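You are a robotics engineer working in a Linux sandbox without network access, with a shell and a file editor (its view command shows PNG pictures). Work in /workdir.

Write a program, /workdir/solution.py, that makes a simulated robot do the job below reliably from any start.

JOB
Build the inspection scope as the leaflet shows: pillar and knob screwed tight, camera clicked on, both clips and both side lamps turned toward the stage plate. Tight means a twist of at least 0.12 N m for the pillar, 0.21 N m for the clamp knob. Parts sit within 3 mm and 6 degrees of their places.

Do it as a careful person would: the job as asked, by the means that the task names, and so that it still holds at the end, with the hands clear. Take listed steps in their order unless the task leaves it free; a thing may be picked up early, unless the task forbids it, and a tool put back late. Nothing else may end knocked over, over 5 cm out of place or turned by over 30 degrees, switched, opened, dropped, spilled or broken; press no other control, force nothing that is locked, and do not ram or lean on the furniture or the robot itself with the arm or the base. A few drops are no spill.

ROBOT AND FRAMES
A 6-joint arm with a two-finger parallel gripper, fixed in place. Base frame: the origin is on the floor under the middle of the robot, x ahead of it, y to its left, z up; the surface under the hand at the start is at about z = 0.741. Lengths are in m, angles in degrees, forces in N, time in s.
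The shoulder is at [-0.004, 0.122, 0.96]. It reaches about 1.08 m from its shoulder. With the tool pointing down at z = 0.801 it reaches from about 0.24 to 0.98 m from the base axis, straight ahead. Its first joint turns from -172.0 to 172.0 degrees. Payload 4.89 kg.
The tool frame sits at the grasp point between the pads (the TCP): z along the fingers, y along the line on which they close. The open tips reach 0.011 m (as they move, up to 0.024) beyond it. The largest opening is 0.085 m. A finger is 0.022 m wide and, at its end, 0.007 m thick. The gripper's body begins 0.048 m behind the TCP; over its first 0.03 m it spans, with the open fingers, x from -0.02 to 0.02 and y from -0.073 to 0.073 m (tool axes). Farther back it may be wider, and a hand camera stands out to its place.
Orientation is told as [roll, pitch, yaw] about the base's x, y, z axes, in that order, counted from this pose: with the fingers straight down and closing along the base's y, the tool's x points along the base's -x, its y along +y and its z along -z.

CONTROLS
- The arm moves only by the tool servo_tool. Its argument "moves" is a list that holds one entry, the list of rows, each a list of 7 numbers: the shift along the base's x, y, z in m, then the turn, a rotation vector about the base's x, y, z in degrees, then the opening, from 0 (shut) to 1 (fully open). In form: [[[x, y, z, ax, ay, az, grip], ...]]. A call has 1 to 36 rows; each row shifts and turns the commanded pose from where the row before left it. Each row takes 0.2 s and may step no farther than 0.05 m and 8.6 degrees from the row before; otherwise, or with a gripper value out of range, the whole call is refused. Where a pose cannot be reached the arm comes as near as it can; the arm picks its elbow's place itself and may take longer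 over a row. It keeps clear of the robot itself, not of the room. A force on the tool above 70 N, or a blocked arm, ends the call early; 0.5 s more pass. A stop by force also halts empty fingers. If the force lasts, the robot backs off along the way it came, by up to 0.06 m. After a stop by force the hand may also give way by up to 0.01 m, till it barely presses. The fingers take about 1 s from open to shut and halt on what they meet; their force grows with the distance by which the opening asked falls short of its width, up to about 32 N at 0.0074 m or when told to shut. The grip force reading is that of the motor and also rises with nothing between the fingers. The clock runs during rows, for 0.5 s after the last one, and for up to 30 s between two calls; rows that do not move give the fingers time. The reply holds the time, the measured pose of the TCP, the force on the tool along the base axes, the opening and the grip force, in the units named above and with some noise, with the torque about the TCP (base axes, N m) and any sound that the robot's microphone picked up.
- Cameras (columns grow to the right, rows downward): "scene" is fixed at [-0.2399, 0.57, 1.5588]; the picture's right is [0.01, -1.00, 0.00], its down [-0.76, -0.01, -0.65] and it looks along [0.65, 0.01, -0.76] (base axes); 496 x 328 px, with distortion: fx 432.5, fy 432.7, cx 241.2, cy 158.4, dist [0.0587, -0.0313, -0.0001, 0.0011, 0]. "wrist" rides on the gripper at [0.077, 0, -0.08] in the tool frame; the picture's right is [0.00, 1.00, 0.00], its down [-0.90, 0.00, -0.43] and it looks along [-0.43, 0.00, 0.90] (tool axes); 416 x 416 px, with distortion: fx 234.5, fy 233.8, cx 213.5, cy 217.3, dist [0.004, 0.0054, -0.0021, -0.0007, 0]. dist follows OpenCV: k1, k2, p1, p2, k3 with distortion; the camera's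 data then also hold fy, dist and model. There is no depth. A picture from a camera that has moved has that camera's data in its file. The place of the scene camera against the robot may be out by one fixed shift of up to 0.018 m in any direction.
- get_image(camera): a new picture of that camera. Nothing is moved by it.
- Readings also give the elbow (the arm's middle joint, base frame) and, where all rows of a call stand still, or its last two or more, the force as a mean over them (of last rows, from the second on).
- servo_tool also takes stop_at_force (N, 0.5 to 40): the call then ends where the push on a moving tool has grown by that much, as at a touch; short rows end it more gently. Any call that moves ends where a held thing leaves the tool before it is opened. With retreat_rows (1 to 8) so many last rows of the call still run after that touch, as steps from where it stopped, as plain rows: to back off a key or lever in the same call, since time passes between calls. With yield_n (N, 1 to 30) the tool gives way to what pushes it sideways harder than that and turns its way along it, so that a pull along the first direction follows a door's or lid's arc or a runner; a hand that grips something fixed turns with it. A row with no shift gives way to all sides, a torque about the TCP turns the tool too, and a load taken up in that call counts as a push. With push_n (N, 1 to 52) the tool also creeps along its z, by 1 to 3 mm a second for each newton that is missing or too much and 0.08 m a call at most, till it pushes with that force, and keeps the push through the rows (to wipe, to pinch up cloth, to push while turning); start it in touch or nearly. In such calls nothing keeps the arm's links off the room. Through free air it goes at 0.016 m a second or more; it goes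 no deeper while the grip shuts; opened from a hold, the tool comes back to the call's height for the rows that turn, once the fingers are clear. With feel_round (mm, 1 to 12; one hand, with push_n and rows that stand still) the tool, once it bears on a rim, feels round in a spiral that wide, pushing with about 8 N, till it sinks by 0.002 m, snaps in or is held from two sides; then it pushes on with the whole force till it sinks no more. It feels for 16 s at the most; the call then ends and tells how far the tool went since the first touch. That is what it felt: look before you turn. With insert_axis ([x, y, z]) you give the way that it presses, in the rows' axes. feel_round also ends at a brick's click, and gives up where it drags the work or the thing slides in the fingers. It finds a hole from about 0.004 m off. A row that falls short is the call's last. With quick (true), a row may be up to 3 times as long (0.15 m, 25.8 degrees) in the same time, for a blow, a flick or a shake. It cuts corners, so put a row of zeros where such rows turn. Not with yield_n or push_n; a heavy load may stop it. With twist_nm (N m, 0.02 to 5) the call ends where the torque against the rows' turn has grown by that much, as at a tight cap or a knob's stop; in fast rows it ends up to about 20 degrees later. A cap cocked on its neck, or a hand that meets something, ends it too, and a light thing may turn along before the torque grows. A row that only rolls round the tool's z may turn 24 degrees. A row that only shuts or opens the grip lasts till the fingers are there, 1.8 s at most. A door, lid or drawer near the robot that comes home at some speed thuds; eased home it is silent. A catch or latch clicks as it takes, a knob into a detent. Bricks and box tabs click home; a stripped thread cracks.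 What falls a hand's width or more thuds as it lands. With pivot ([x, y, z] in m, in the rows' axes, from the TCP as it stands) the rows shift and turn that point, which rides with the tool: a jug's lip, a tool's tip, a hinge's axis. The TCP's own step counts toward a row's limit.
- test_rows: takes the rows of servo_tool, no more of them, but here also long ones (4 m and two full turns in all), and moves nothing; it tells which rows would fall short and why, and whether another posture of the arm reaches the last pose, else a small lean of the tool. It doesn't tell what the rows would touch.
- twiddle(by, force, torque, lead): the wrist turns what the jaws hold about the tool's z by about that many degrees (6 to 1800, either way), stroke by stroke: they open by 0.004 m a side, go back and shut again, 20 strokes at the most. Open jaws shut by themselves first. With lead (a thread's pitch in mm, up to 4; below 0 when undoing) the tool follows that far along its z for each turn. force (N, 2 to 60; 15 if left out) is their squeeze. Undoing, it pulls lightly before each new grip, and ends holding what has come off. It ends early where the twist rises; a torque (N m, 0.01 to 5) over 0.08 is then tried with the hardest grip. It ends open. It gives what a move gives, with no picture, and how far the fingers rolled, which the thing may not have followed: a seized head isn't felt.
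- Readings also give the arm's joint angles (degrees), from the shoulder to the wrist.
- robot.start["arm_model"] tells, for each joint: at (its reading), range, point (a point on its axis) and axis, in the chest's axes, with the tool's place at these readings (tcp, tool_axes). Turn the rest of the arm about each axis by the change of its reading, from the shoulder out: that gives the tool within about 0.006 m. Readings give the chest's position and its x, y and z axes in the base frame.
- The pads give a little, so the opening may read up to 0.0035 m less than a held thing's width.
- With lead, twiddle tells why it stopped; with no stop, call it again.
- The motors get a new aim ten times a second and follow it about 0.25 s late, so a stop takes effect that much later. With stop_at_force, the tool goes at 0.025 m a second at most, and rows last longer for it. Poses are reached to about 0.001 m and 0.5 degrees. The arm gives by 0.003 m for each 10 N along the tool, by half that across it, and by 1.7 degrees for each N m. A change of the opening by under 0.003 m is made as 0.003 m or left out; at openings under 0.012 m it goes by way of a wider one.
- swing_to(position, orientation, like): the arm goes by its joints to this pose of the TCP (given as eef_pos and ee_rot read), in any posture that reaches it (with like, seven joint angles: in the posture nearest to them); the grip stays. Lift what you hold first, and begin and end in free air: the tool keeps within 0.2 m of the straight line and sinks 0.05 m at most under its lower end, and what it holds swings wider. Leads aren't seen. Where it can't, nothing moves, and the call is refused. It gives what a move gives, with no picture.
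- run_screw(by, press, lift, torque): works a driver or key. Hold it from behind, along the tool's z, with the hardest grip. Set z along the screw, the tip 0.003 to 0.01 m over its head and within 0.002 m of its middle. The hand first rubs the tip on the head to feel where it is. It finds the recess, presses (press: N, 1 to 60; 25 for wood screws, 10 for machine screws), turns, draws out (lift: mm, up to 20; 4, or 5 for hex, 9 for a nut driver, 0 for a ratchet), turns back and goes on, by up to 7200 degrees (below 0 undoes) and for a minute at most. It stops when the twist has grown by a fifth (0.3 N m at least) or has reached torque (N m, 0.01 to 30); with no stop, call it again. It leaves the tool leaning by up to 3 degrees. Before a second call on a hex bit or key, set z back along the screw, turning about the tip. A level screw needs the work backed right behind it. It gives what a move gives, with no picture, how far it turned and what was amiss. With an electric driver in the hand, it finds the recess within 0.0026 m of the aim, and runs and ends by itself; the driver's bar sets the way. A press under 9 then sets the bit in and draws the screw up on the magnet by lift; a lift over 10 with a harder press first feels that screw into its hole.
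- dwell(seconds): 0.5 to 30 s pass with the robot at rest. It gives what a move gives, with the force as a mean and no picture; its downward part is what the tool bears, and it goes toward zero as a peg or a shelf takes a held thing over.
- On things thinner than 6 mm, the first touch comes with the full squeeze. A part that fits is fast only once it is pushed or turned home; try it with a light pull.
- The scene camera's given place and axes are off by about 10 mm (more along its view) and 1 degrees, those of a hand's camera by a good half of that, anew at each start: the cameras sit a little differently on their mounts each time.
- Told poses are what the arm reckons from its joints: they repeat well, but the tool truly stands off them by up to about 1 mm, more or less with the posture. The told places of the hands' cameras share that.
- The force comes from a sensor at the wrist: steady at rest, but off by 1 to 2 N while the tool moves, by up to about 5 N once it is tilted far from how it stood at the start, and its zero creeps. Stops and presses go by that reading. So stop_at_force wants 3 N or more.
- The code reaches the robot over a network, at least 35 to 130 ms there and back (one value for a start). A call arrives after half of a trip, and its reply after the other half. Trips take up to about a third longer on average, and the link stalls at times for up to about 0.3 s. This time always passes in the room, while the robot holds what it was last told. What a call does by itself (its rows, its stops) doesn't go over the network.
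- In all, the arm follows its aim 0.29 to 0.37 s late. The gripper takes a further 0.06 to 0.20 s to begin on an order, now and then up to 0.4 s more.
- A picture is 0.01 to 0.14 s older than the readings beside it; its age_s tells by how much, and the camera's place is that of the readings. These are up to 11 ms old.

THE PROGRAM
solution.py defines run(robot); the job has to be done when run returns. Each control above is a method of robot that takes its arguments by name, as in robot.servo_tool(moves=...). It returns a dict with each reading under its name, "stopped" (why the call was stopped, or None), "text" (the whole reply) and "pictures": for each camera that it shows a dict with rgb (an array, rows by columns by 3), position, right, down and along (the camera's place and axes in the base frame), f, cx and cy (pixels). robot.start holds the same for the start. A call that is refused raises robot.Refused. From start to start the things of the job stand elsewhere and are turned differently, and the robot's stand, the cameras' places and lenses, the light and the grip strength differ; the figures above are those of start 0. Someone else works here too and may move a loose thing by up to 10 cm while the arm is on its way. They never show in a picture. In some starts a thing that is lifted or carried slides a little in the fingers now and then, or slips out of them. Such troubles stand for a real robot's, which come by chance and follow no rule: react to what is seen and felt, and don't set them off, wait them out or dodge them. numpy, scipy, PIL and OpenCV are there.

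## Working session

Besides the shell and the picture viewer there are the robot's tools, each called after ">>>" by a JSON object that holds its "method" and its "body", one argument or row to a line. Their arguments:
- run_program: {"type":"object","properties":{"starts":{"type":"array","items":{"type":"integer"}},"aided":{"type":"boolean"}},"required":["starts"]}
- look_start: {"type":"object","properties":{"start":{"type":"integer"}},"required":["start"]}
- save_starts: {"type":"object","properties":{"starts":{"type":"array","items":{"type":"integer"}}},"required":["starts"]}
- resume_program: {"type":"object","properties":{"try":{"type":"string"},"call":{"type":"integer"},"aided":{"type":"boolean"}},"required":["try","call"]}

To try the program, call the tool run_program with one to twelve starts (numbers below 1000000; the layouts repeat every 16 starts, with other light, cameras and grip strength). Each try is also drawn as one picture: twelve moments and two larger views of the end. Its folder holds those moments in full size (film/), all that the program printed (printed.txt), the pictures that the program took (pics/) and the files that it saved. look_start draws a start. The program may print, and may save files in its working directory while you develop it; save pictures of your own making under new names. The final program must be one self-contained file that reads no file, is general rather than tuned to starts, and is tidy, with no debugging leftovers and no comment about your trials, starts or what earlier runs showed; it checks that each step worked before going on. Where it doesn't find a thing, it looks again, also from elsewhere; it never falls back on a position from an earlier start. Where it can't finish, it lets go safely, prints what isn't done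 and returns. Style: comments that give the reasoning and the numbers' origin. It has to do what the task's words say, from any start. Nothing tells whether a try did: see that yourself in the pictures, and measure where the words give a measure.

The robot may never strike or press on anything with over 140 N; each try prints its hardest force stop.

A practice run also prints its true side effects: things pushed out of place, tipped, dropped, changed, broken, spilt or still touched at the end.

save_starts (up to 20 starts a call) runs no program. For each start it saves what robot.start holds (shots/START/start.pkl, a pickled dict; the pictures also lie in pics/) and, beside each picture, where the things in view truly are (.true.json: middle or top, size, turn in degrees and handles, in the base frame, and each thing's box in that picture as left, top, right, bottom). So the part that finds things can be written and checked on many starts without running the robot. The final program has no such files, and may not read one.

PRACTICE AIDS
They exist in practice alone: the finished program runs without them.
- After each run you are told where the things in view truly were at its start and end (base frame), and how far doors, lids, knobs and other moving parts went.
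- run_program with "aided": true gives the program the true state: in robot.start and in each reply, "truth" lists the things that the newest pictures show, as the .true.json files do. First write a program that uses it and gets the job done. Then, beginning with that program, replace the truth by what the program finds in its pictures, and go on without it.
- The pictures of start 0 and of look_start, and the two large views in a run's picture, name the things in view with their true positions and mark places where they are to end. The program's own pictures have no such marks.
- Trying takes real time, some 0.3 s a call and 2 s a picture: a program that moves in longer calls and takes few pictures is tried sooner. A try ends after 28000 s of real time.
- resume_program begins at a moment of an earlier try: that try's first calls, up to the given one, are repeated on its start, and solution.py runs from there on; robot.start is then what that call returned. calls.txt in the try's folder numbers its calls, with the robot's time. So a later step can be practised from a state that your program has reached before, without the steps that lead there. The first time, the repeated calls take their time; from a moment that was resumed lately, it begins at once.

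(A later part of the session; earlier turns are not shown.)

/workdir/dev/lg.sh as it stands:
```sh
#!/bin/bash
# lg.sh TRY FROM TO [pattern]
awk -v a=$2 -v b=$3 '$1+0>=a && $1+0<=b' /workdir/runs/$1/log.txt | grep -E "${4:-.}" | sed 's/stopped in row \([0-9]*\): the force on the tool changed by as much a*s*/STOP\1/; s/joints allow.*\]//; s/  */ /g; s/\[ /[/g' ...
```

```bash
cd /workdir && cat src/55_terrain.py src/60_motion.py
```

```text
# ---------------------------------------------------------------- what is in the way

class Terrain:
    """The height of all that stands on the bench, on a millimetre grid in the mat's frame, and the
    same with everything grown by margins. What is clear of it stays clear when lifted straight up.
    unknown: the height of things not yet found, which may be anywhere on the bench."""
    LOW, SIZE = np.array([-0.62, -0.46]), (900, 1200)
    MARGINS = (1, 3, 7, 15, 25)

    def __init__(self, mat, bodies, unknown=-1.0):
        self.back = inv(mat)
        tri = np.concatenate([apply(self.back @ b.T, b.shape.triangles) for b in bodies])
        tri = tri[np.cross(tri[:, 1] - tri[:, 0], tri[:, 2] - tri[:, 0])[:, 2] > 1e-10]
        tops = tri[:, :, 2].max(1)
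        cells = np.round((tri[:, :, :2] - self.LOW) / MM * 16).astype(np.int32)
        height = np.full(self.SIZE, -MAT_THICKNESS, np.float32)
        for i in np.argsort(tops):
            cv2.fillConvexPoly(height, cells[i], float(tops[i]), shift=4)
        self.known = height.copy()
        height[60:860] = np.maximum(height[60:860], unknown)
        self.maps = {0: height}
        for margin in range(1, self.MARGINS[-1] + 1):       # crosses and squares by turns grow it roundly
            height = cv2.dilate(height, cv2.getStructuringElement((cv2.MORPH_RECT, cv2.MORPH_CROSS)[margin % 2], (3, 3)))
            if margin in self.MARGINS:
                self.maps[margin] = height
        # The lowest place for the middle of a link: a ball of 46 mm, and 10 mm to spare.
        r2 = 0.053 ** 2 - ((np.indices((23, 23)) - 11) ** 2).sum(0) * (5 * MM) ** 2
        self.for_links = ndimage.grey_dilation(self.maps[3][::5, ::5], footprint=r2 > 0,
                                               structure=np.sqrt(np.maximum(r2, 0)), mode="nearest")

    def _above(self, points, heights, pitch):
        p = apply(self.back, points)
        column = np.clip((p[..., 0] - self.LOW[0]) / pitch + 0.5, 0, heights.shape[1] - 1).astype(int)
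        row = np.clip((p[..., 1] - self.LOW[1]) / pitch + 0.5, 0, heights.shape[0] - 1).astype(int)
        return p[..., 2] - heights[row, column]

    def above(self, points, margin=0):
        """How high points are over what lies within margin mm of them."""
        return self._above(points, self.maps[margin], MM)

    def carrying(self, shape, T):
        """The pose T of a shape, raised or lowered onto the ground that lies under most of it."""
        points = apply(T, shape.skin[::3])
        return moved(T, Z * (np.median(points[:, 2] - self.above(points)) - apply(T, shape.corners)[:, 2].min()))

    def link_gap(self, balls):
        return self._above(balls, self.for_links, 5 * MM).min(-1)

    def clears(self, T, points, margin, height):
        """For each pose, whether its points keep margin mm to the side and height mm over everything."""
        return self.above(spread_out(T, points), margin).min(1) > height * MM

    def in_sight(self, eye, target, near):
        """Whether nothing stands between the eye and the last stretch, near, before the target."""
        ray = target + unit(eye - target) * np.arange(near, np.linalg.norm(eye - target), 3 * MM)[:, None]
        return bool(self._above(ray, self.known, MM).min(initial=1) > 0)


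# ---------------------------------------------------------------- moving and looking

class Trouble(Exception):
    """Something did not go as planned; the step at hand has to look again."""


class NoWay(Trouble):
    """The arm can't get there; it has not moved."""


class Hopeless(Exception):
    """The job can't go on."""


def told_pose(reading):
    return pose(reading["eef_pos"], Rotation.from_euler("xyz", reading["ee_rot"], degrees=True).as_matrix()) @ DOWN


def orientations():
    """Tool orientations to choose viewpoints from: all spins, leaning by up to 40 degrees."""
    leans = [np.eye(4)] + [turn(turn(Z, a)[:3, 0], lean) for lean in (20, 40) for a in range(0, 360, 45)]
    return np.array([(lean @ turn(Z, spin) @ DOWN)[:3, :3] for lean in leans for spin in range(0, 360, 20)])


class Arm:
    ORIENTATIONS = orientations()

    def __init__(self, robot):
        self.robot, self.reading = robot, robot.start
        self.kinematics = Kinematics(robot.start)
        self.aim = self.tool                  # the commanded pose, from which rows go on
        self.asked = FULL                     # the commanded opening
        self.load = np.zeros((0, 3))          # points of what is held, in the tool's frame
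        self.in_hand = None                   # its pose in that frame
        self.mount = np.eye(4)                # how the hand camera sits, against its told place
        self.offsets = []                     # told camera places against those that follow from the tool's
        self.chance = np.random.default_rng(0)

    @property
    def tool(self):
        return told_pose(self.reading)

    @property
    def opening(self):
        return self.reading["gripper_width"]

    def picture(self):
        """A view from the hand camera. Its told places stand off the tool's by a small fixed shift."""
        picture = dict(self.robot.get_image(camera="wrist")["pictures"]["wrist"])
        self.offsets.append(picture["position"] - (self.tool @ LENS)[:3, 3])
        picture["position"] = picture["position"] - np.median(self.offsets, axis=0)
        view = View(picture, self.mount)
        view.tool, view.opening = view.told @ inv(LENS), self.opening
        view.blind = blind_spots(view, view.tool, view.opening)
        return view

    def took(self, reading):
        """Notes the reply of a control that leaves the tool at a place of its own finding."""
        self.reading = reading
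        self.aim = self.tool
        return reading

    def follow(self, poses, rest=0, **options):
        """Sends the tool through poses, one a row, and then rests for some rows. Gives the reason
        for an early stop, or None."""
        poses = list(poses)
        poses += (poses[-1:] or [self.aim]) * rest
        grip = float(np.clip(self.asked / FULL, 0, 1))
        size = -(-len(poses) // -(-len(poses) // 36))       # even shares, 36 rows at the most
        for first in range(0, len(poses), size):
            rows, before = [], self.aim
            for T in poses[first:first + size]:
                spin = Rotation.from_matrix(T[:3, :3] @ self.aim[:3, :3].T).as_rotvec(degrees=True)
                rows.append([*map(float, T[:3, 3] - self.aim[:3, 3]), *map(float, spin), grip])
                self.aim = T
            try:
                self.reading = self.robot.servo_tool(moves=[rows], **options)
            except self.robot.Refused as refusal:
                self.aim = before
                raise Trouble(str(refusal)) from None
            if self.reading["stopped"]:
                self.aim = self.tool
                return self.reading["stopped"]
        return None

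    def line(self, goal, step=0.015, rest=0, **options):
        """Goes straight to a pose, step metres a row."""
        start, way = self.aim, goal[:3, 3] - self.aim[:3, 3]
        spin = Rotation.from_matrix(goal[:3, :3] @ start[:3, :3].T).as_rotvec()
        rows = max(1, int(np.ceil(max(np.linalg.norm(way) / step, np.linalg.norm(spin) / min(0.14, step / 0.15)))))
        t = np.arange(1, rows + 1)[:, None] / rows
        return self.follow(poses_of(start[:3, 3] + t * way, Rotation.from_rotvec(t * spin).as_matrix() @ start[:3, :3]),
                           rest, **options)

    def recentre(self):
        """The joints stick and slip by some 0.5 mm, and a stop leaves the aim uncertain. Counting half
        of the gap between tool and aim as lasting removes a steady error without chasing the chance one."""
        self.aim = twisted(self.aim, step_between(self.aim, self.tool) / 2)

    def feel(self):
        """The force on the tool and the torque about the TCP, after rows that stood still."""
        return np.r_[self.reading.get("mean force", self.reading["wrist_force"]), self.reading["wrist_torque"]]

    def heard(self, sound):
        return any(line.startswith("heard") and sound in line for line in self.reading["text"].splitlines())

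    def grip(self, opening, rest=1):
        self.asked = min(opening, FULL)
        return self.follow([], 1 + rest)

    def _legs(self, a, b):
        """Lists of corners for ways from a to b, the plainest first: straight; up, over and down,
        drawn in toward the robot where the reach asks for it; then ways by chance."""
        yield [a, b]
        for draw_in in (0, 0.04, 0.1, 0.2):
            for rise in (0, 0.02, 0.05, 0.09, 0.14, 0.2, 0.28):
                a2, b2 = a.copy(), b.copy()
                for c in (a2, b2):
                    c[1:3] = min(c[1], max(a[1], b[1]) - draw_in), max(a[2], b[2]) + rise
                yield [a, a2, b2, b]
        for _ in range(500):
            up = np.array([0, 0, 1.0, 0, 0, 0])
            a2, b2 = (c + up * self.chance.uniform(0, 0.2) for c in (a, b))
            vias = [c + (d - c) * self.chance.uniform(0, 0.6, 6) + self.chance.normal(0, (0.1, 0.06, 0.03, 0.2, 0.2, 0.2))
                    for c, d in ((a2, b2), (b2, a2))]
            for c in vias:
                c[2] = max(c[2], self.chance.uniform(0.9, 1.15))
            yield [a, a2, *vias, b2, b]

    def _rows(self, corners, step, degrees):
        """Poses along the legs, easing in and out so that the lagging arm does not cut the corners."""
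        rows = []
        for a, b in zip(corners, corners[1:]):
            probe = self.kinematics.poses(np.linspace(a, b, 11))
            size = 10 * max(np.linalg.norm(np.diff(probe[:, :3, 3], axis=0), axis=1).max() / step,
                            turn_between(probe[1:], probe[:-1]).max() / degrees)
            if size > 1e-3:
                t = np.linspace(0, 1, 3 + int(1.5 * size))[1:, None]
                rows.append(a + (b - a) * (t - 0.5 * np.sin(2 * np.pi * t) / (2 * np.pi)))
        return self.kinematics.poses(np.concatenate(rows or [corners[-1][None]]))

    def _passable(self, corners, terrain, points):
        T = self._rows(corners, 0.018, 6)
        ends = self.kinematics.poses(np.array([corners[0], corners[-1]]))
        away = np.min([np.linalg.norm(T[:, :2, 3] - e[:2, 3], axis=1) + 0.15 * np.radians(turn_between(T, e))
                       for e in ends], axis=0)
        possible = np.isfinite(self.kinematics.strain(T, terrain))
        leaving = np.linalg.norm(T[:, :3, 3] - ends[0, :3, 3], axis=1) + away < 0.02      # it may start at a limit
        if not (possible | leaving).all() or np.abs(np.diff(self.kinematics.solve(T)[2])).max(initial=0) > 30:
            return False
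        leaving |= (away < MM) & (T[:, 2, 3] >= ends[0, 2, 3]) & (np.linalg.norm(T[:, :2, 3] - ends[0, :2, 3], axis=1) < MM)
        # Going straight up is always free. The margin grows with the sideways travel from either end.
        level = np.searchsorted(terrain.MARGINS, 0.3 * away / MM)
        return all(terrain.clears(T[(level == k) & ~leaving], points, margin, margin).all()
                   for k, margin in enumerate((0,) + terrain.MARGINS))

    def is_free(self, terrain):
        points = np.concatenate(hand_points(round(self.opening / MM)))
        return np.isfinite(self.kinematics.strain(self.aim[None], terrain))[0] and terrain.clears(self.aim[None], points, 15, 15)[0]

    def route(self, goal, terrain):
        """Rows that take the hand and its load to a pose, clear of everything; None if none are found."""
        fingers, rest = hand_points(round(self.opening / MM))
        points = np.r_[fingers[::3], rest[::2], self.load]
        for corners in self._legs(self.kinematics.coordinates(self.aim), self.kinematics.coordinates(goal)):
            if self._passable(corners, terrain, points):
                return self._rows(corners, 0.046, 8.2)
        return None

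    def travel(self, goal, terrain, exact=True):
        rows = self.route(goal, terrain)
        if rows is None:
            raise NoWay("no free way for the arm")
        stop = self.follow(rows, rest=2)
        if stop:
            raise Trouble(stop)
        if np.linalg.norm(self.tool[:3, 3] - goal[:3, 3]) > 5 * MM or turn_between(self.tool, goal) > 3:
            self.aim = self.tool
            if exact:
                raise Trouble("the arm fell short")

    def look(self, target, distance, terrain, like=None, where=(0.0, -0.2), apart=(), size=0.03):
        """Takes a view of a target from about a distance, the tool oriented about like a given pose.
        where: the target's place in the picture (tangents right and down); apart: views to
        differ from; size: the target's radius, within which nothing counts as hiding it."""
        like = self.aim if like is None else like
        R = np.r_[like[None, :3, :3], self.ORIENTATIONS]
        options = [(ray, further, cost + 4 * (further - 1)) for further in (1, 1.25, 1.6, 2.1)
                   for ray, cost in ((where, 0), ((0.45, -0.3), 0.7), ((-0.45, -0.3), 0.7), ((0, -0.6), 0.7), ((0, 0.1), 0.7))]
        sights = np.concatenate([R @ LENS[:3, :3] @ unit([*ray, 1]) for ray, _, _ in options])
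        further, cost = (np.repeat([o[k] for o in options], len(R)) for k in (1, 2))
        R = np.tile(R, (len(options), 1, 1))
        eyes = target - sights * (distance * further)[:, None]
        T = poses_of(eyes - R @ LENS[:3, 3], R)
        cost = cost + turn_between(T, like) / 25 + self.kinematics.strain(T, terrain)
        cost += np.maximum(0.5 + sights[:, 2], 0) * 20                    # no flatter than 30 degrees
        for view in apart:
            cost += np.maximum(40 - np.degrees(np.arccos(np.clip(sights @ unit(target - view.eye), -1, 1))), 0) / 5
        points = np.concatenate([*hand_points(round(self.opening / MM)), self.load])[::2]
        tries = 0
        for i in np.argsort(cost)[:np.isfinite(cost).sum()]:
            if terrain.in_sight(eyes[i], target, size) and terrain.clears(T[i:i + 1], points, 15, 20)[0]:
                if self.route(T[i], terrain) is not None:
                    self.travel(T[i], terrain, exact=False)
                    return self.picture()
                tries += 1
                if tries > 3:
                    break
        raise NoWay("no place to look from")
```

View /workdir/runs/026_start49/film.png

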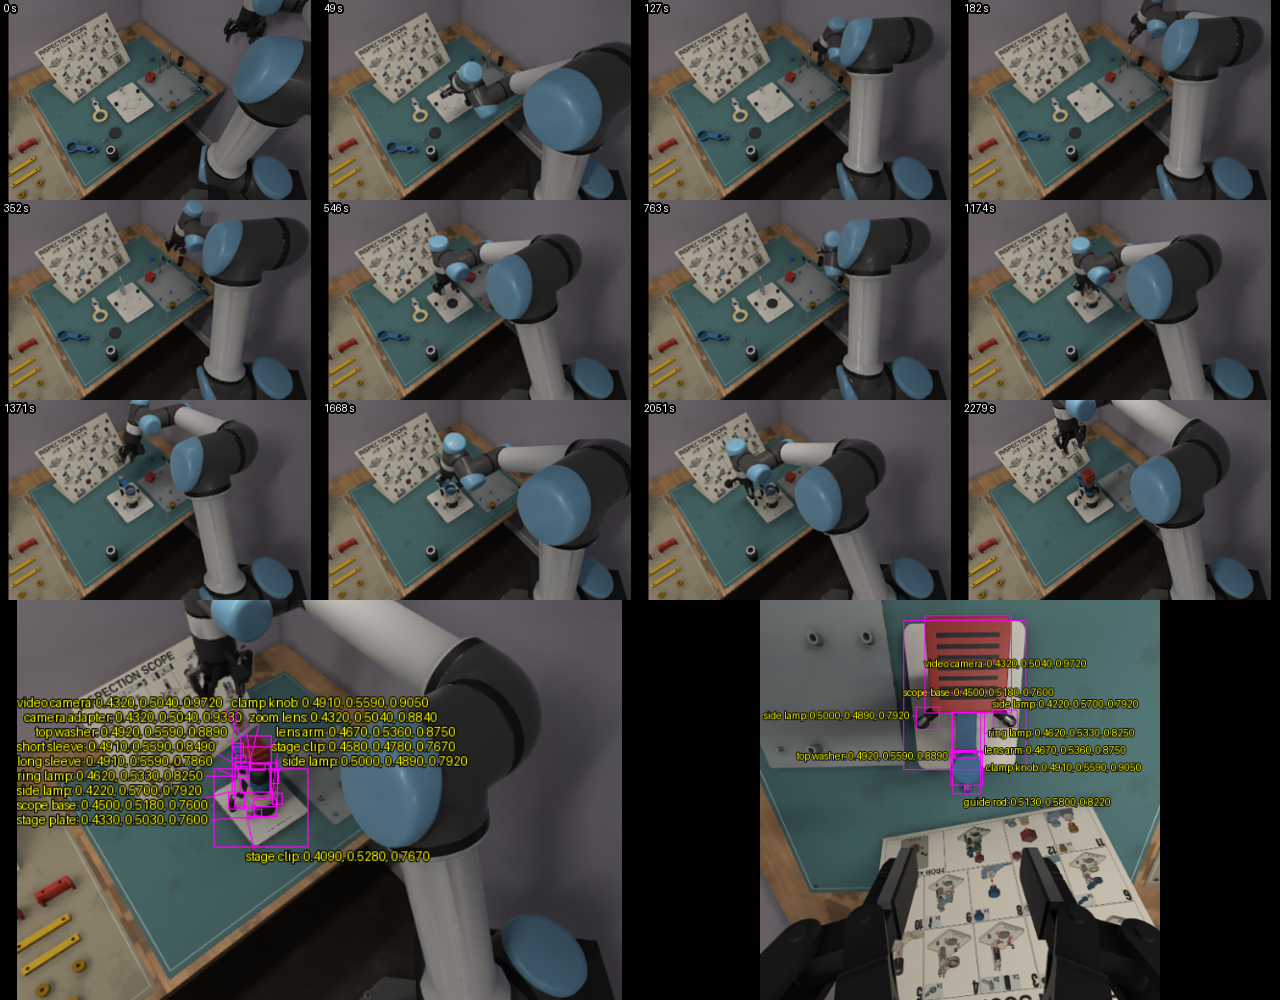

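```bash
cd /workdir && dev/lg.sh 026_start42 52 100 . 170 | head -60; dev/lg.sh 026_start42 230 582 'sight|aims|PRINT|plan|took|home|confirm|exam' 170
```

```text
52 survey [0.34 -1.36 -13.49 0.14 -0.22 -0.14] [] [('pillar', 0.41), ('rod', 0.42), ('washer', 0.44), ('camera', 0.63), ('lens arm', 0.59), ('knob', 0.51), ('adapter', 0.
52 ===== 0 pillar t=106 cpu=27 MB=335
56 examine lens True 0.55 [-0.12 0.07 -0.32 -0. -0.01 -0.66] tilt 0 [-257. -235. 47.]
66 examine pillar True 0.42 [0.02 0.05 1.02 0.01 0.01 49.56] tilt 0 [319. -23. 80.]
66 plan pillar 0.2 lean 0/0 True [0. 0. 106.28]
67 grip/take [720.5 576.9 881.5] F [-2.9 1.5 -3.1] M [-30 -42 2] w30.4 
73 took pillar w20.0 [-0.21 0. 1.17 0. 0.23 0. ]
75 sight pillar 0.37 [-0.02 -0.07 -0.21 0.01 0.04 0.02]
78 sight pillar 0.33 [0.2 -0.32 0.45 0.22 0.44 0.2 ]
78 aims base [0.15 0.35 0.37] aim [0. 0. 0.] part [0.22 1.25 47.45 0.36 -0.19] lag [0.21 0.17 -0.18 -0.01 -0.07 0.21]
81 sight pillar 0.26 [0.01 0.04 0.06 -0.01 -0.32 -0.29]
81 aims base [-0.03 0.16 -0.05] aim [0. 0. 0.] part [0.99 0.19 17.07 -0.31 -0.48] lag [0.32 0.07 -0.48 -0.19 -0.05 0. ]
84 sight pillar 0.24 [-0.04 -0.09 0.04 0. 0.29 0.09]
84 aims base [0.01 -0.32 0. ] aim [0. 0. 0.] part [-0.64 -0.58 16.11 0.17 0.38] lag [-0.32 0.02 -0.03 0.16 -0.01 0. ]
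87 sight pillar 0.28 [-0.01 0.02 -0.11 0.07 -0.03 0.13]
87 aims base [-0.19 -0.06 -0.2 ] aim [0. 0. 0.] part [0.55 -0.17 16.3 -0.08 -0.39] lag [0.07 -0.05 -0.1 -0.14 -0.07 -0. ]
88 pass_rim/lower [525.4 738.3 900.5] F [-0.4 -0.3 -3.4] M [1 3 2] w19.6 
89 pass_rim/lower [525.9 738.4 896.5] F [0.2 -0.1 -1.1] M [3 10 0] w19.6 
90 lower/attempt [525.9 738.4 896.5] F [0.5 0.5 -2.9] M [11 0 0] w19.6 STOP6
91 pass_rim/lower [525.9 738.5 896.5] F [3.9 1.5 -5.2] M [19 -8 0] w19.6 
92 pass_rim/lower [525.9 738.5 896.5] F [3.6 1. 1.9] M [13 2 -1] w19.6 
93 pass_rim/lower [525.9 738.5 896.5] F [4.1 1.5 -5.1] M [19 -4 0] w19.6 
94 pass_rim/lower [525.9 738.5 896.5] F [3.9 1.5 -4.9] M [19 -5 0] w19.6 
95 pass_rim/lower [525.9 738.4 896.5] F [3.6 1.3 2. ] M [10 2 1] w19.6 
96 pass_rim/lower [525.9 738.4 896.5] F [3.9 1.7 -5. ] M [19 -5 2] w19.6 
97 pass_rim/lower [526. 738.6 896.5] F [0.5 -0.7 -5.4] M [12 1 0] w19.6 
98 pass_rim/lower [526. 738.6 896.5] F [-0.4 -1.2 2.6] M [6 8 -1] w19.6 
99 pass_rim/lower [526. 738.6 896.5] F [0. -1.1 -5.4] M [12 3 1] w19.6 
100 pass_rim/lower [524.3 737.9 897.8] F [0.4 -0.5 -3. ] M [10 -8 1] w19.6 
237 PRINT pillar: it doesn't go in
239 sight pillar 0.28 [-0.13 -0.03 -0.12 -0.36 0.02 0.09]
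241 sight pillar 0.33 [0. 0.08 -0.13 -0.05 0.01 0. ]
241 aims base [-0.25 0.1 0.15] aim [0. 0. 0.] part [2.03 1.13 46.48 0.32 0.16] lag [-0.19 1.31 0.12 0. 0.16 0.09]
244 sight pillar 0.31 [-0.01 0.04 0.07 0.04 0.04 -0.01]
244 aims base [0.13 0.12 -0.09] aim [0. 0. 0.] part [0.52 0.91 15.94 0.38 0.12] lag [-0.12 0.32 0.11 0.03 0.18 -0. ]
247 sight pillar 0.29 [0.02 0.06 -0.2 0. -0.23 0.12]
247 aims base [-0.13 0.16 0.09] aim [0. 0. 0.] part [0.89 -0.21 15.66 -0.24 -0.05] lag [-0.06 0.43 0.03 0.01 -0. 0. ]
385 PRINT pillar: it doesn't go in
387 sight pillar 0.31 [-0.36 -0.17 -0.23 0.1 0.09 -0.12]
389 sight pillar 0.34 [-0.11 -0.1 -0.33 -0.03 0.3 0.04]
389 aims base [0.15 0.04 0.09] aim [0. 0. 0.] part [-0.23 1.34 47. 0.27 -0.06] lag [0.39 -0.11 -0.21 -0.09 -0.03 -0.06]
392 sight pillar 0.30 [0.27 -0.05 0.56 0.1 -0.23 -0.05]
392 aims base [-0.14 -0.1 -0.05] aim [0. 0. 0.] part [0.15 0.01 16.91 0.08 -0.25] lag [0.08 -0.07 -0.15 -0.06 0.13 0. ]
395 sight pillar 0.30 [-0.18 0.1 -0.19 -0.01 -0.17 -0.25]
395 aims base [-0.25 -0.01 0.03] aim [0. 0. 0.] part [0.04 0.54 15.5 -0.09 -0.27] lag [0.24 -0.13 0.14 -0.13 0.01 0. ]
536 PRINT pillar: it doesn't go in
538 sight pillar 0.27 [0.48 0.18 0.52 -0.05 -0.03 0.19]
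540 sight pillar 0.47 [0.06 0.12 -8.44 -0.16 0.66 -0.17]
554 examine pillar True 0.51 [-0.28 0.56 -0.56 0.2 0.02 11.38] tilt 0 [-180. -260. 75.]
554 plan pillar 0.2 lean 0/0 True [0. 0. 106.28]
562 took pillar w20.0 [-0.17 0. 0.26 0. 0.1 -0. ]
564 sight pillar 0.34 [-0. 0.38 -0.15 -0.23 0.06 -0.09]
566 sight pillar 0.37 [-0.01 -0.69 0.11 0.3 0.13 0.13]
566 aims base [0.02 0.17 0.04] aim [0. 0. 0.] part [-0.66 -1.45 47.97 -0.2 0.38] lag [0.28 0.18 -0.44 0.04 0.12 0.09]
569 sight pillar 0.32 [0.01 0.04 -0.09 0.04 -0.14 -0.1 ]
569 aims base [-0.34 0.14 -0.07] aim [0. 0. 0.] part [1.17 0.1 16.56 0.18 -0.26] lag [-0.1 -0.18 -0.28 0.08 -0.07 0. ]
572 sight pillar 0.34 [-0.04 -0.03 -0.02 0.02 -0.01 0.04]
572 aims base [0.41 -0.08 0.02] aim [0. 0. 0.] part [-0.01 -0.01 16.33 -0.26 -0.08] lag [-0.2 0.05 -0.18 0.12 0.1 -0. ]
575 home [0.12 -0.1 5.62] [2.11 1.95 -1.23]
582 confirm pillar True 0.45 [0.31 -0.18 0.55 -0.13 -0.07 29.22]
```

```bash
cd /workdir && dev/lg.sh 026_start42 618 706 'sight|PRINT|plan|took|home|confirm|exam|set_down' 150; echo; dev/lg.sh 026_start49 150 300 'sight|PRINT|plan|took|home|confirm|exam|set_down|recov|STOP|stopped' 150
```

```text
618 confirm rod True 0.49 [0.35 -0.16 -0.25 0.06 -0.05 -30.48]
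624 examine plate True 0.62 [-0.52 -0.08 -0.43 -0.04 0.05 -6. ] tilt 0 [-95. -265. 4.]
624 plan plate 2.7 lean 0/0 True [0. 0. 2.]
631 took plate w56.8 [0.33 0. 0.1 0. -0.12 0. ]
633 sight plate 0.57 [0.29 -0.04 -0.19 0.07 0.62 0.17]
635 sight plate 0.65 [0.22 -0. -0.07 0.04 0.92 -0.17]
638 sight plate 0.67 [-3.44 -0.01 -1.67 -0.07 -12.84 -0.43]
641 sight plate 0.62 [-1.85 -0.57 -1.07 0.03 -9.91 0.36]
641 PRINT plate: it has shifted in the fingers
643 sight plate 0.51 [2.1 0.38 -3.39 -0.07 -43.25 0.27]
645 sight plate 0.51 [0.29 0.09 0.21 -0.01 -0.17 0.07]
647 set_down/park [279.9 657.8 775.3] F [-1.5 1.7 -2.8] M [-14 -47 -11] w56.8 STOP9
655 examine plate True 0.70 [0.14 4.54 -12.52 25.22 -2.99 6.85] tilt 1 [-112. -247. 4.]
655 plan plate 2.7 lean 1/0 True [0. 0. 2.]
662 took plate w57.2 [-0.05 0. 0.02 0. -0.11 -0. ]
664 sight plate 0.60 [0.24 0.12 -0.06 -0.12 -0.24 -0.45]
666 sight plate 0.64 [0.23 -0.18 -0.14 0.17 0.65 -0.42]
669 sight plate 0.68 [-3.24 -0.35 -1.84 0.01 -13.47 0.94]
669 PRINT plate: it has shifted in the fingers
671 sight plate 0.51 [0.81 0.31 2.72 0.09 8.95 0.1 ]
673 sight plate 0.49 [0.06 0.02 -0.12 -0.02 -0.36 0.19]
675 set_down/park [297.9 658.7 763.1] F [0.5 -0.1 0.5] M [0 7 2] w57.2 STOP12
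683 examine plate True 0.63 [-1.9 -0.47 -1.19 1.98 -4.1 -15.29] tilt 0 [-108. -243. 3.]
683 plan plate 3.7 lean 0/0 True [0. 0. 2.]
690 took plate w58.1 [-0.13 0. 0.71 0. -0.05 0. ]
692 sight plate 0.59 [0.62 -0.06 -0.94 -0.14 -0.75 0.32]
694 sight plate 0.62 [0.23 -0.08 -0.15 0.01 0.99 0.17]
697 sight plate 0.54 [-0.01 0.06 -0.23 -0.07 -0.99 -0.34]
700 sight plate 0.52 [-0.01 -0.01 0.06 0.01 0.18 0.38]
701 home [-0.51 -0.46 -0.57] [-0.05 -0.32 1.27]
706 confirm plate True 0.59 [-0.37 -0.28 -0.8 1.8 -2. -179.1 ]

150 confirm rod True 0.41 [-1.06 -0.07 -0.33 -0.16 0.66 -30.2 ]
156 examine plate True 0.67 [-0.65 0.15 -0.35 -0.08 -0.1 5.21] tilt 0 [-158. -186. 4.]
156 plan plate 2.7 lean 0/0 True [0. 0. 2.]
163 took plate w57.2 [0.26 0. -0.29 0. 0.06 0. ]
165 sight plate 0.65 [0.19 -0. 0.01 -0.17 0.67 0.5 ]
167 sight plate 0.67 [0.14 -0. -0.22 0.17 0.2 0.01]
170 sight plate 0.68 [-2.97 -0.18 -1.66 -0.11 -10.9 -0.31]
173 sight plate 0.51 [0.06 0.14 2.82 0.01 6.72 0.17]
176 sight plate 0.69 [-2.54 -0.21 -2. 0.02 -11.84 -0.05]
176 PRINT plate: it has shifted in the fingers
178 sight plate 0.40 [1.32 -0.02 5.29 0.1 15.02 0.57]
180 sight plate 0.38 [0.23 0.02 -0. 0. -0.54 -0.08]
182 set_down/park [247.3 514.3 770.7] F [-0.4 -0.7 1. ] M [11 -12 -2] w57.2 STOP7
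190 examine plate True 0.71 [-0.06 -0.72 -12.06 1.26 -20.38 20.01] tilt 0 [-144. -234. 4.]
190 plan plate 2.7 lean 0/0 True [0. 0. 2.]
197 took plate w58.0 [-0.22 0. -0.19 0. 0.05 -0. ]
199 sight plate 0.54 [0.24 -0.07 -0.11 0.07 0.68 0.03]
202 sight plate 0.65 [0.14 0.08 -0.23 -0.06 0.31 -0.4 ]
205 sight plate 0.69 [-1.84 -0.17 -1.06 -0.03 -6.6 0.53]
208 sight plate 0.55 [0.14 0. -0.02 0. 0.06 0.42]
209 lower/attempt [434.9 500.2 779.7] F [0. 0.2 0.9] M [6 -1 2] w58.0 STOP12
209 home [0.09 -0.71 1.67] [-0.46 0.7 1.44]
215 confirm plate False 0.48 [0.41 0.51 -0.73 -3.51 4.13 151.6 ]
221 examine plate True 0.66 [-0.84 0.42 0.66 -2.46 -3.13 6.53] tilt 0 [0. -107. 18.]
221 plan plate 9.9 lean 0/0 True [0. 0. 4.]
229 took plate w57.6 [-0.05 0. 0.29 0. 0. -0. ]
231 sight plate 0.54 [0.43 0.04 -0.15 0.01 0.66 0.33]
234 sight plate 0.67 [0.28 -0.09 0.11 0.07 0.6 0.07]
237 sight plate 0.68 [-2.66 0.32 -2.58 -0.18 -12.26 -0.23]
240 sight plate 0.50 [-0.03 -0.22 3.71 -0. 7.89 0.21]
243 sight plate 0.66 [-3.35 -0.38 -2.2 -0.09 -14.19 0.32]
243 PRINT plate: it has shifted in the fingers
245 sight plate 0.27 [0.11 -0.11 0.12 -0.01 0.59 -0.1 ]
247 travel/carry [439.6 493.5 816.3] F [0. -0.7 0.7] M [7 -3 2] w28.0 stopped in row 19: the held thing left the tool; the command
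247 PRINT plate: stopped in row 19: the held thing left the tool; the commanded pose is now the measured one
259 confirm plate False 0.15 [0.39 0.71 -2.86 0.06 -3.99 -163.51]
271 examine plate True 0.58 [-0.08 -0.18 0.57 1.03 1.89 16.12] tilt 5 [7. -110. 20.]
271 recovered plate
277 examine plate True 0.69 [-0.13 0.3 -0.25 -0.8 -0.89 0.55] tilt 7 [6. -110. 20.]
277 plan plate 7.3 lean 1/4 True [5.66 -5.65 2. ]
284 took plate w57.2 [0.32 0. -0.09 0. 0.04 0. ]
286 sight plate 0.63 [0.68 -0. -0.63 -0.11 1.73 -1.07]
288 sight plate 0.67 [0.07 -0.02 -0.07 0.05 0.1 0.39]
291 sight plate 0.60 [0.03 -0.03 0.01 0. -0.24 0.78]
294 sight plate 0.59 [-0.03 -0.01 0.01 -0.01 0.01 0.21]
295 lower/attempt [435.9 494.4 779.1] F [0.8 -0.9 1.3] M [10 8 2] w57.2 STOP13
295 home [-0.18 -0.15 1.15] [0.41 0.04 1.1 ]
300 confirm plate True 0.65 [-0.54 -0.29 -0.51 -0.4 0.55 16.6 ]
```

```bash
cd /workdir && grep -n "^SURE\|^LIKELY\|^GONE\|SURE *[,=].*=" src/*.py | head; python -c "
import cv2,numpy as np
a=[cv2.imread('runs/026_start42/o_%04d.png'%n) for n in(635,638,641,697)]
b=[cv2.imread('runs/026_start49/o_%04d.png'%n) for n in(167,170,173,205)]
cv2.imwrite('v/a.png',np.vstack([np.hstack(a),np.hstack(b)]))"; for r in runs/026*; do echo $r $(grep "sight plate" $r/log.txt | awk '{print $4}' | tr '\n' ' '); done
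```

```text
src/65_bench.py:16:SURE, LIKELY, STILL_THERE, GONE = 0.5, 0.36, 0.27, 0.17
src/65_bench.py:130:        self.take_stock(views, SURE, fallen=False)
src/65_bench.py:145:        self.take_stock(views + more, SURE, fallen=False, examine=True)
runs/026_start18 0.68 0.63 0.58 0.60
runs/026_start19 0.66 0.59 0.76 0.55
runs/026_start23 0.61 0.77 0.67 0.67
runs/026_start27 0.67 0.70 0.64 0.66
runs/026_start29 0.56 0.72 0.57 0.58
runs/026_start31 0.68 0.72 0.67 0.66
runs/026_start42 0.57 0.65 0.67 0.62 0.51 0.51 0.60 0.64 0.68 0.51 0.49 0.59 0.62 0.54 0.52
runs/026_start49 0.65 0.67 0.68 0.51 0.69 0.40 0.38 0.54 0.65 0.69 0.55 0.54 0.67 0.68 0.50 0.66 0.27 0.63 0.67 0.60 0.59
```

View /workdir/v/a.png

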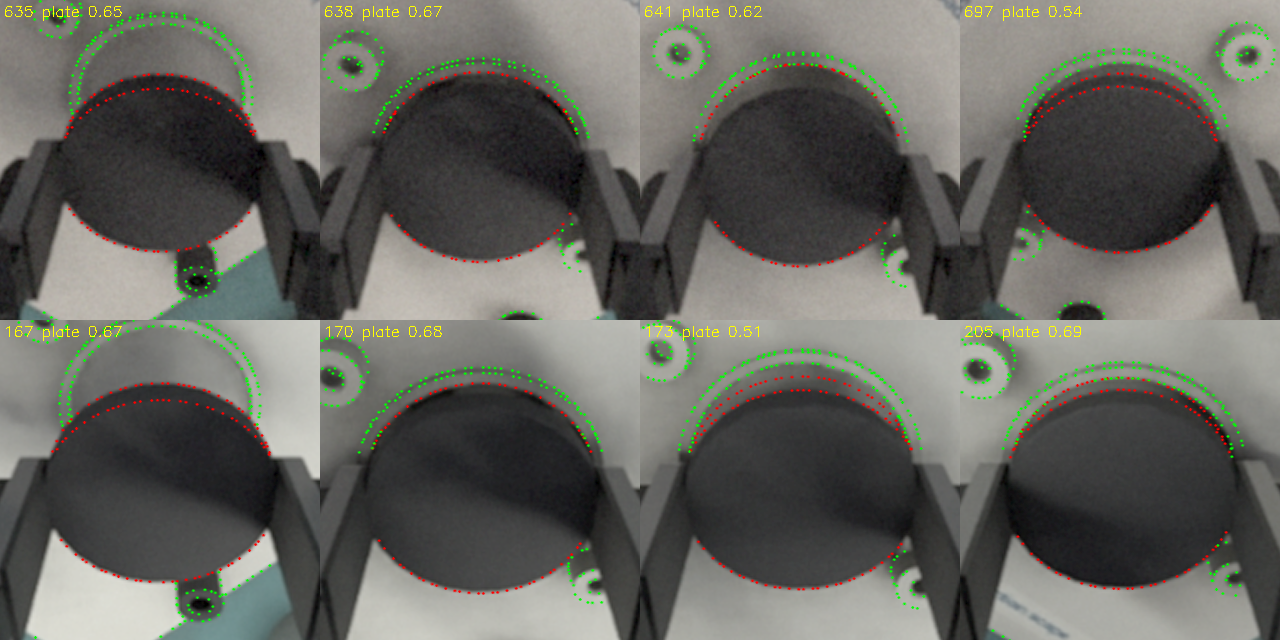

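```bash
cd /workdir && cat src/40_fit.py
```

```text
# ---------------------------------------------------------------- pictures, and fitting shapes to them

class View:
    """A picture with its camera. told is the camera's pose as the robot gives it, mount the
    correction to that, and blind the pixels that the fingers cover."""

    def __init__(self, picture, mount=None, blind=None):
        axes = np.array([picture["right"], picture["down"], picture["along"]], float).T
        self.told = pose(picture["position"], Rotation.from_matrix(axes).as_matrix())
        self.T = self.told if mount is None else self.told @ mount
        self.rgb = np.asarray(picture["rgb"], np.uint8)
        self.focal = np.array([picture["f"], picture.get("fy", picture["f"])], float)
        self.centre = np.array([picture["cx"], picture["cy"]], float) - 0.5      # counted from pixel middles
        self.dist = np.array(picture.get("dist", np.zeros(5)), float)
        self.smooth = cv2.GaussianBlur(self.rgb.astype(np.float32), (0, 0), 0.6)
        self.blind = np.zeros(self.rgb.shape[:2], bool) if blind is None else blind
        self.drawn = {}

    @property
    def eye(self):
        return self.T[:3, 3]

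    def ridges(self):
        """For eight directions, how clearly an edge runs across that direction near each pixel."""
        level = self.smooth.mean(2, keepdims=True) + 25
        gx, gy = (cv2.Sobel(self.smooth, -1, k, 1 - k) / 8 / level for k in (1, 0))
        power = np.array([((gx * np.cos(a) + gy * np.sin(a)) ** 2).sum(2) for a in np.arange(8) * np.pi / 8])
        maps = power / (power + 3 * np.roll(power, 4, 0) + 0.05 ** 2) * ~self.blind
        return np.array([cv2.GaussianBlur(m, (0, 0), 1.1) for m in maps.astype(np.float32)], np.float16)

    def pixels(self, c):
        """Pixels of points given in the camera's frame."""
        depth = np.maximum(c[..., 2], 1e-3)
        x, y = np.clip(c[..., 0] / depth, -1.8, 1.8), np.clip(c[..., 1] / depth, -1.8, 1.8)
        k1, k2, p1, p2, k3 = self.dist
        r = np.minimum(x * x + y * y, 2.2)
        g = 1 + r * (k1 + r * (k2 + r * k3))
        return np.stack([x * g + 2 * p1 * x * y + p2 * (r + 2 * x * x),
                         y * g + 2 * p2 * x * y + p1 * (r + 2 * y * y)], -1) * self.focal + self.centre

    def project(self, points):
        return self.pixels(apply(inv(self.T), points))

    def shows(self, uv, border=3):
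        h, w = self.blind.shape
        u, v = np.round(uv[..., 0]).astype(int), np.round(uv[..., 1]).astype(int)
        inside = (u >= border) & (u < w - border) & (v >= border) & (v < h - border)
        return inside & ~self.blind[np.clip(v, 0, h - 1), np.clip(u, 0, w - 1)]


def sample(image, uv):
    """The image's values at an array of pixel places."""
    flat = uv.reshape(-1, 2).astype(np.float32)
    padded = np.r_[flat, np.zeros((-len(flat) % 512 + 512, 2), np.float32)].reshape(-1, 512, 2)
    values = cv2.remap(image, padded, None, cv2.INTER_LINEAR, borderMode=cv2.BORDER_REPLICATE)
    return values.reshape((-1,) + image.shape[2:])[:len(flat)].reshape(uv.shape[:-1] + image.shape[2:])


class Body:
    """A shape at a pose."""

    def __init__(self, shape, T, name=""):
        self.shape, self.T, self.name = shape, T, name
        self.likeness, self.doubted = 0.0, False
        self.stops = 0                  # how often it was put down on its way

    @property
    def middle(self):
        return apply(self.T, self.shape.middle)

    def hides(self, eye, points):
        back = inv(self.T)
        return self.shape.hides(apply(back, eye), apply(back, points))


class Edges:
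    """The edge points of a body that a view shows: index into the shape, pixel, normal in the
    picture (outward on the outline), and whether the point is on an outline."""

    def __init__(self, index, uv, normal, outline):
        self.index, self.uv, self.normal, self.outline = index, uv, normal, outline


def visible_edges(view, body, others=(), spacing=2.5):
    s, C = body.shape, inv(view.T) @ body.T
    eye = inv(C)[:3, 3]
    sight = eye - s.points
    front1, front2 = (sight * s.n1).sum(1) > 0, (sight * s.n2).sum(1) > 0
    i = np.nonzero((front1 != front2) | (s.sharp & front1 & front2))[0]
    c = apply(C, s.points[i])
    uv = view.pixels(c)
    along = view.pixels(c + s.tangents[i] @ C[:3, :3].T * 0.1 * MM) - uv
    size = np.linalg.norm(along, axis=1) * s.lengths[i] / (0.1 * MM)
    keep = (s.lottery[i] < size / spacing) & view.shows(uv) & (c[:, 2] > 0.02)
    keep[keep] = ~s.hides(eye, s.points[i[keep]])
    for other in others:
        keep[keep] = ~other.hides(view.eye, apply(body.T, s.points[i[keep]]))
    i, c, uv, along = i[keep], c[keep], uv[keep], unit(along[keep])
    normal = np.c_[along[:, 1], -along[:, 0]]
    outward = view.pixels(c + (s.n1[i] + s.n2[i]) @ C[:3, :3].T * 0.1 * MM) - uv
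    normal *= np.where((normal * outward).sum(1) < 0, -1.0, 1.0)[:, None]
    return Edges(i, uv, normal, (front1 != front2)[i])


def claimed(view, e, others):
    """Which edge points lie along an edge of one of the other bodies, and so prove nothing."""
    taken = np.zeros(len(e.uv), bool)
    for other in others:
        key = id(other.shape), (inv(view.T) @ other.T).tobytes()
        if key not in view.drawn:
            theirs = visible_edges(view, other, spacing=1.5)
            view.drawn[key] = cKDTree(theirs.uv), np.r_[theirs.normal, [(0, 0)]]
        tree, normals = view.drawn[key]
        nearest = tree.query(e.uv, distance_upper_bound=2.5)[1]
        taken |= np.abs((normals[nearest] * e.normal).sum(1)) > 0.97
    return taken


def steps_across(view, e, reach):
    """Looks along each edge point's normal. Gives the offsets (pixels) and contrasts of the
    three strongest steps of colour within reach."""
    t = np.arange(-reach - 1.0, reach + 1.01, 0.5)
    line = e.uv[:, None] + e.normal[:, None] * t[None, :, None]
    side = e.normal[:, None, ::-1] * (0.8, -0.8)
    profile = (sample(view.smooth, line + side) + sample(view.smooth, line - side)) / 2
    slope = np.linalg.norm(profile[:, 2:] - profile[:, :-2], axis=2)
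    level = profile[:, 1:-1].mean(2)
    left, mid, right = slope[:, :-2], slope[:, 1:-1], slope[:, 2:]
    contrast = mid / (level[:, 1:-1] + 25.0) * ((mid > left) & (mid >= right)) * view.shows(line[:, 2:-2], 1)
    offset = t[2:-2] + 0.25 * np.clip((left - right) / np.minimum(left - 2 * mid + right, -1e-6), -1, 1)
    best = np.argsort(-contrast, axis=1)[:, :3]
    return np.take_along_axis(offset, best, 1), np.take_along_axis(contrast, best, 1)


class Match:
    """A body's edges in one view, with the steps of colour near them."""

    def __init__(self, view, body, others, reach):
        self.view, self.body = view, body
        self.e = visible_edges(view, body, others)
        self.points = body.shape.points[self.e.index]
        self.offsets, contrast = steps_across(view, self.e, reach)
        self.trust = contrast ** 2 / (contrast ** 2 + 0.07 ** 2)      # grain alone gives about 0.02

    def equations(self, scale):
        """Residuals (pixels) to the likeliest step, their weights, and their derivatives by a
        small step of the body and of the camera, each in its own axes."""
        C = inv(self.view.T) @ self.body.T
        c = apply(C, self.points)
        shifted = ((self.view.pixels(c) - self.e.uv) * self.e.normal).sum(1)
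        residuals = self.offsets - shifted[:, None]
        weights = self.trust / (1 + (residuals / scale) ** 2) ** 2
        k = np.arange(len(c)), weights.argmax(1)
        g = self.e.normal * self.view.focal / c[:, 2:]
        g = np.c_[g, -(g * c[:, :2]).sum(1) / c[:, 2]]
        gb = g @ C[:3, :3]
        return residuals[k], weights[k], np.c_[gb, np.cross(self.points, gb)], -np.c_[g, np.cross(c, g)]


# Neighbouring edge points share their errors, so each counts as if it were good to a pixel only.
def spread(mm, degrees):
    """The weight matrix of a belief about a pose: its spreads along and about the body's axes."""
    return np.diag(1 / np.r_[np.ones(3) * mm * MM, np.radians(np.ones(3) * degrees)] ** 2)


def carried(S):
    """The matrix that turns a small step of a body into that of a frame S riding on it."""
    back = S[:3, :3].T
    return np.block([[back, back @ np.cross(S[:3, 3], np.eye(3))], [np.zeros((3, 3)), back]])


def spread_about(frame, body, mm, degrees):
    """The same for spreads along and about the axes of another frame."""
    A = carried(inv(body.T) @ frame)
    return A.T @ spread(mm, degrees) @ A


def fit(body, views, others=(), weight=None, belief=None, reaches=(6, 3, 2), riders=()):
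    """Moves the body, and the riders with it, until their edges lie on the pictures' edges, held
    toward the believed pose by weight. Gives the share of the edge points that found their edge."""
    belief = body.T if belief is None else belief
    weight = spread(10, 20) if weight is None else weight
    group = [body, *riders]
    seats = [np.eye(4)] + [inv(body.T) @ b.T for b in riders]
    for reach in reaches:
        matches = [(Match(view, b, [*others, *(o for o in group if o is not b)], reach), carried(S))
                   for view in views for b, S in zip(group, seats)]
        for scale in np.geomspace(reach, reach / 2.5, 4):
            H, g = weight.copy(), -weight @ step_between(belief, body.T)
            for m, A in matches:
                r, w, J, _ = m.equations(scale)
                H += ((J @ A).T * w) @ J @ A
                g += ((J @ A).T * w) @ r
            T = twisted(body.T, np.linalg.solve(H, g))
            for b, S in zip(group, seats):
                b.T = T @ S
    found = np.concatenate([np.zeros(0)] + [m.equations(1.2)[1] for m, _ in matches])
    return float(found.sum() / max(len(found), 12))


def scan(shape, poses, shifts, views, keep):
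    """Tries a shape at each pose with each shift, and gives the few whose edges meet the most edges."""
    ranked = []
    for T in poses:
        score, count = np.zeros(len(shifts)), 10
        for view in views:
            e = visible_edges(view, Body(shape, T), spacing=4)
            uv = view.project(apply(T, shape.points[e.index]) + shifts[:, None])
            u, v = np.moveaxis(np.clip(uv.round().astype(int), 0, np.array(view.blind.shape[::-1]) - 1), -1, 0)
            direction = np.round(np.arctan2(e.normal[:, 1], e.normal[:, 0]) * 8 / np.pi).astype(int) % 8
            score += (view.ridges[direction, v, u] * view.shows(uv)).sum(1, dtype=float)
            count += len(e.index)
        ranked.append((-score.max() / count, len(ranked), moved(T, shifts[score.argmax()])))
    return [T for _, _, T in sorted(ranked)[:keep]]


def lattice(a, b, reach, pitch):
    """Shifts on a square grid along two axes."""
    steps = np.arange(-reach, reach + pitch / 2, pitch)
    return (steps[:, None, None] * a + steps[:, None] * b).reshape(-1, 3)
```

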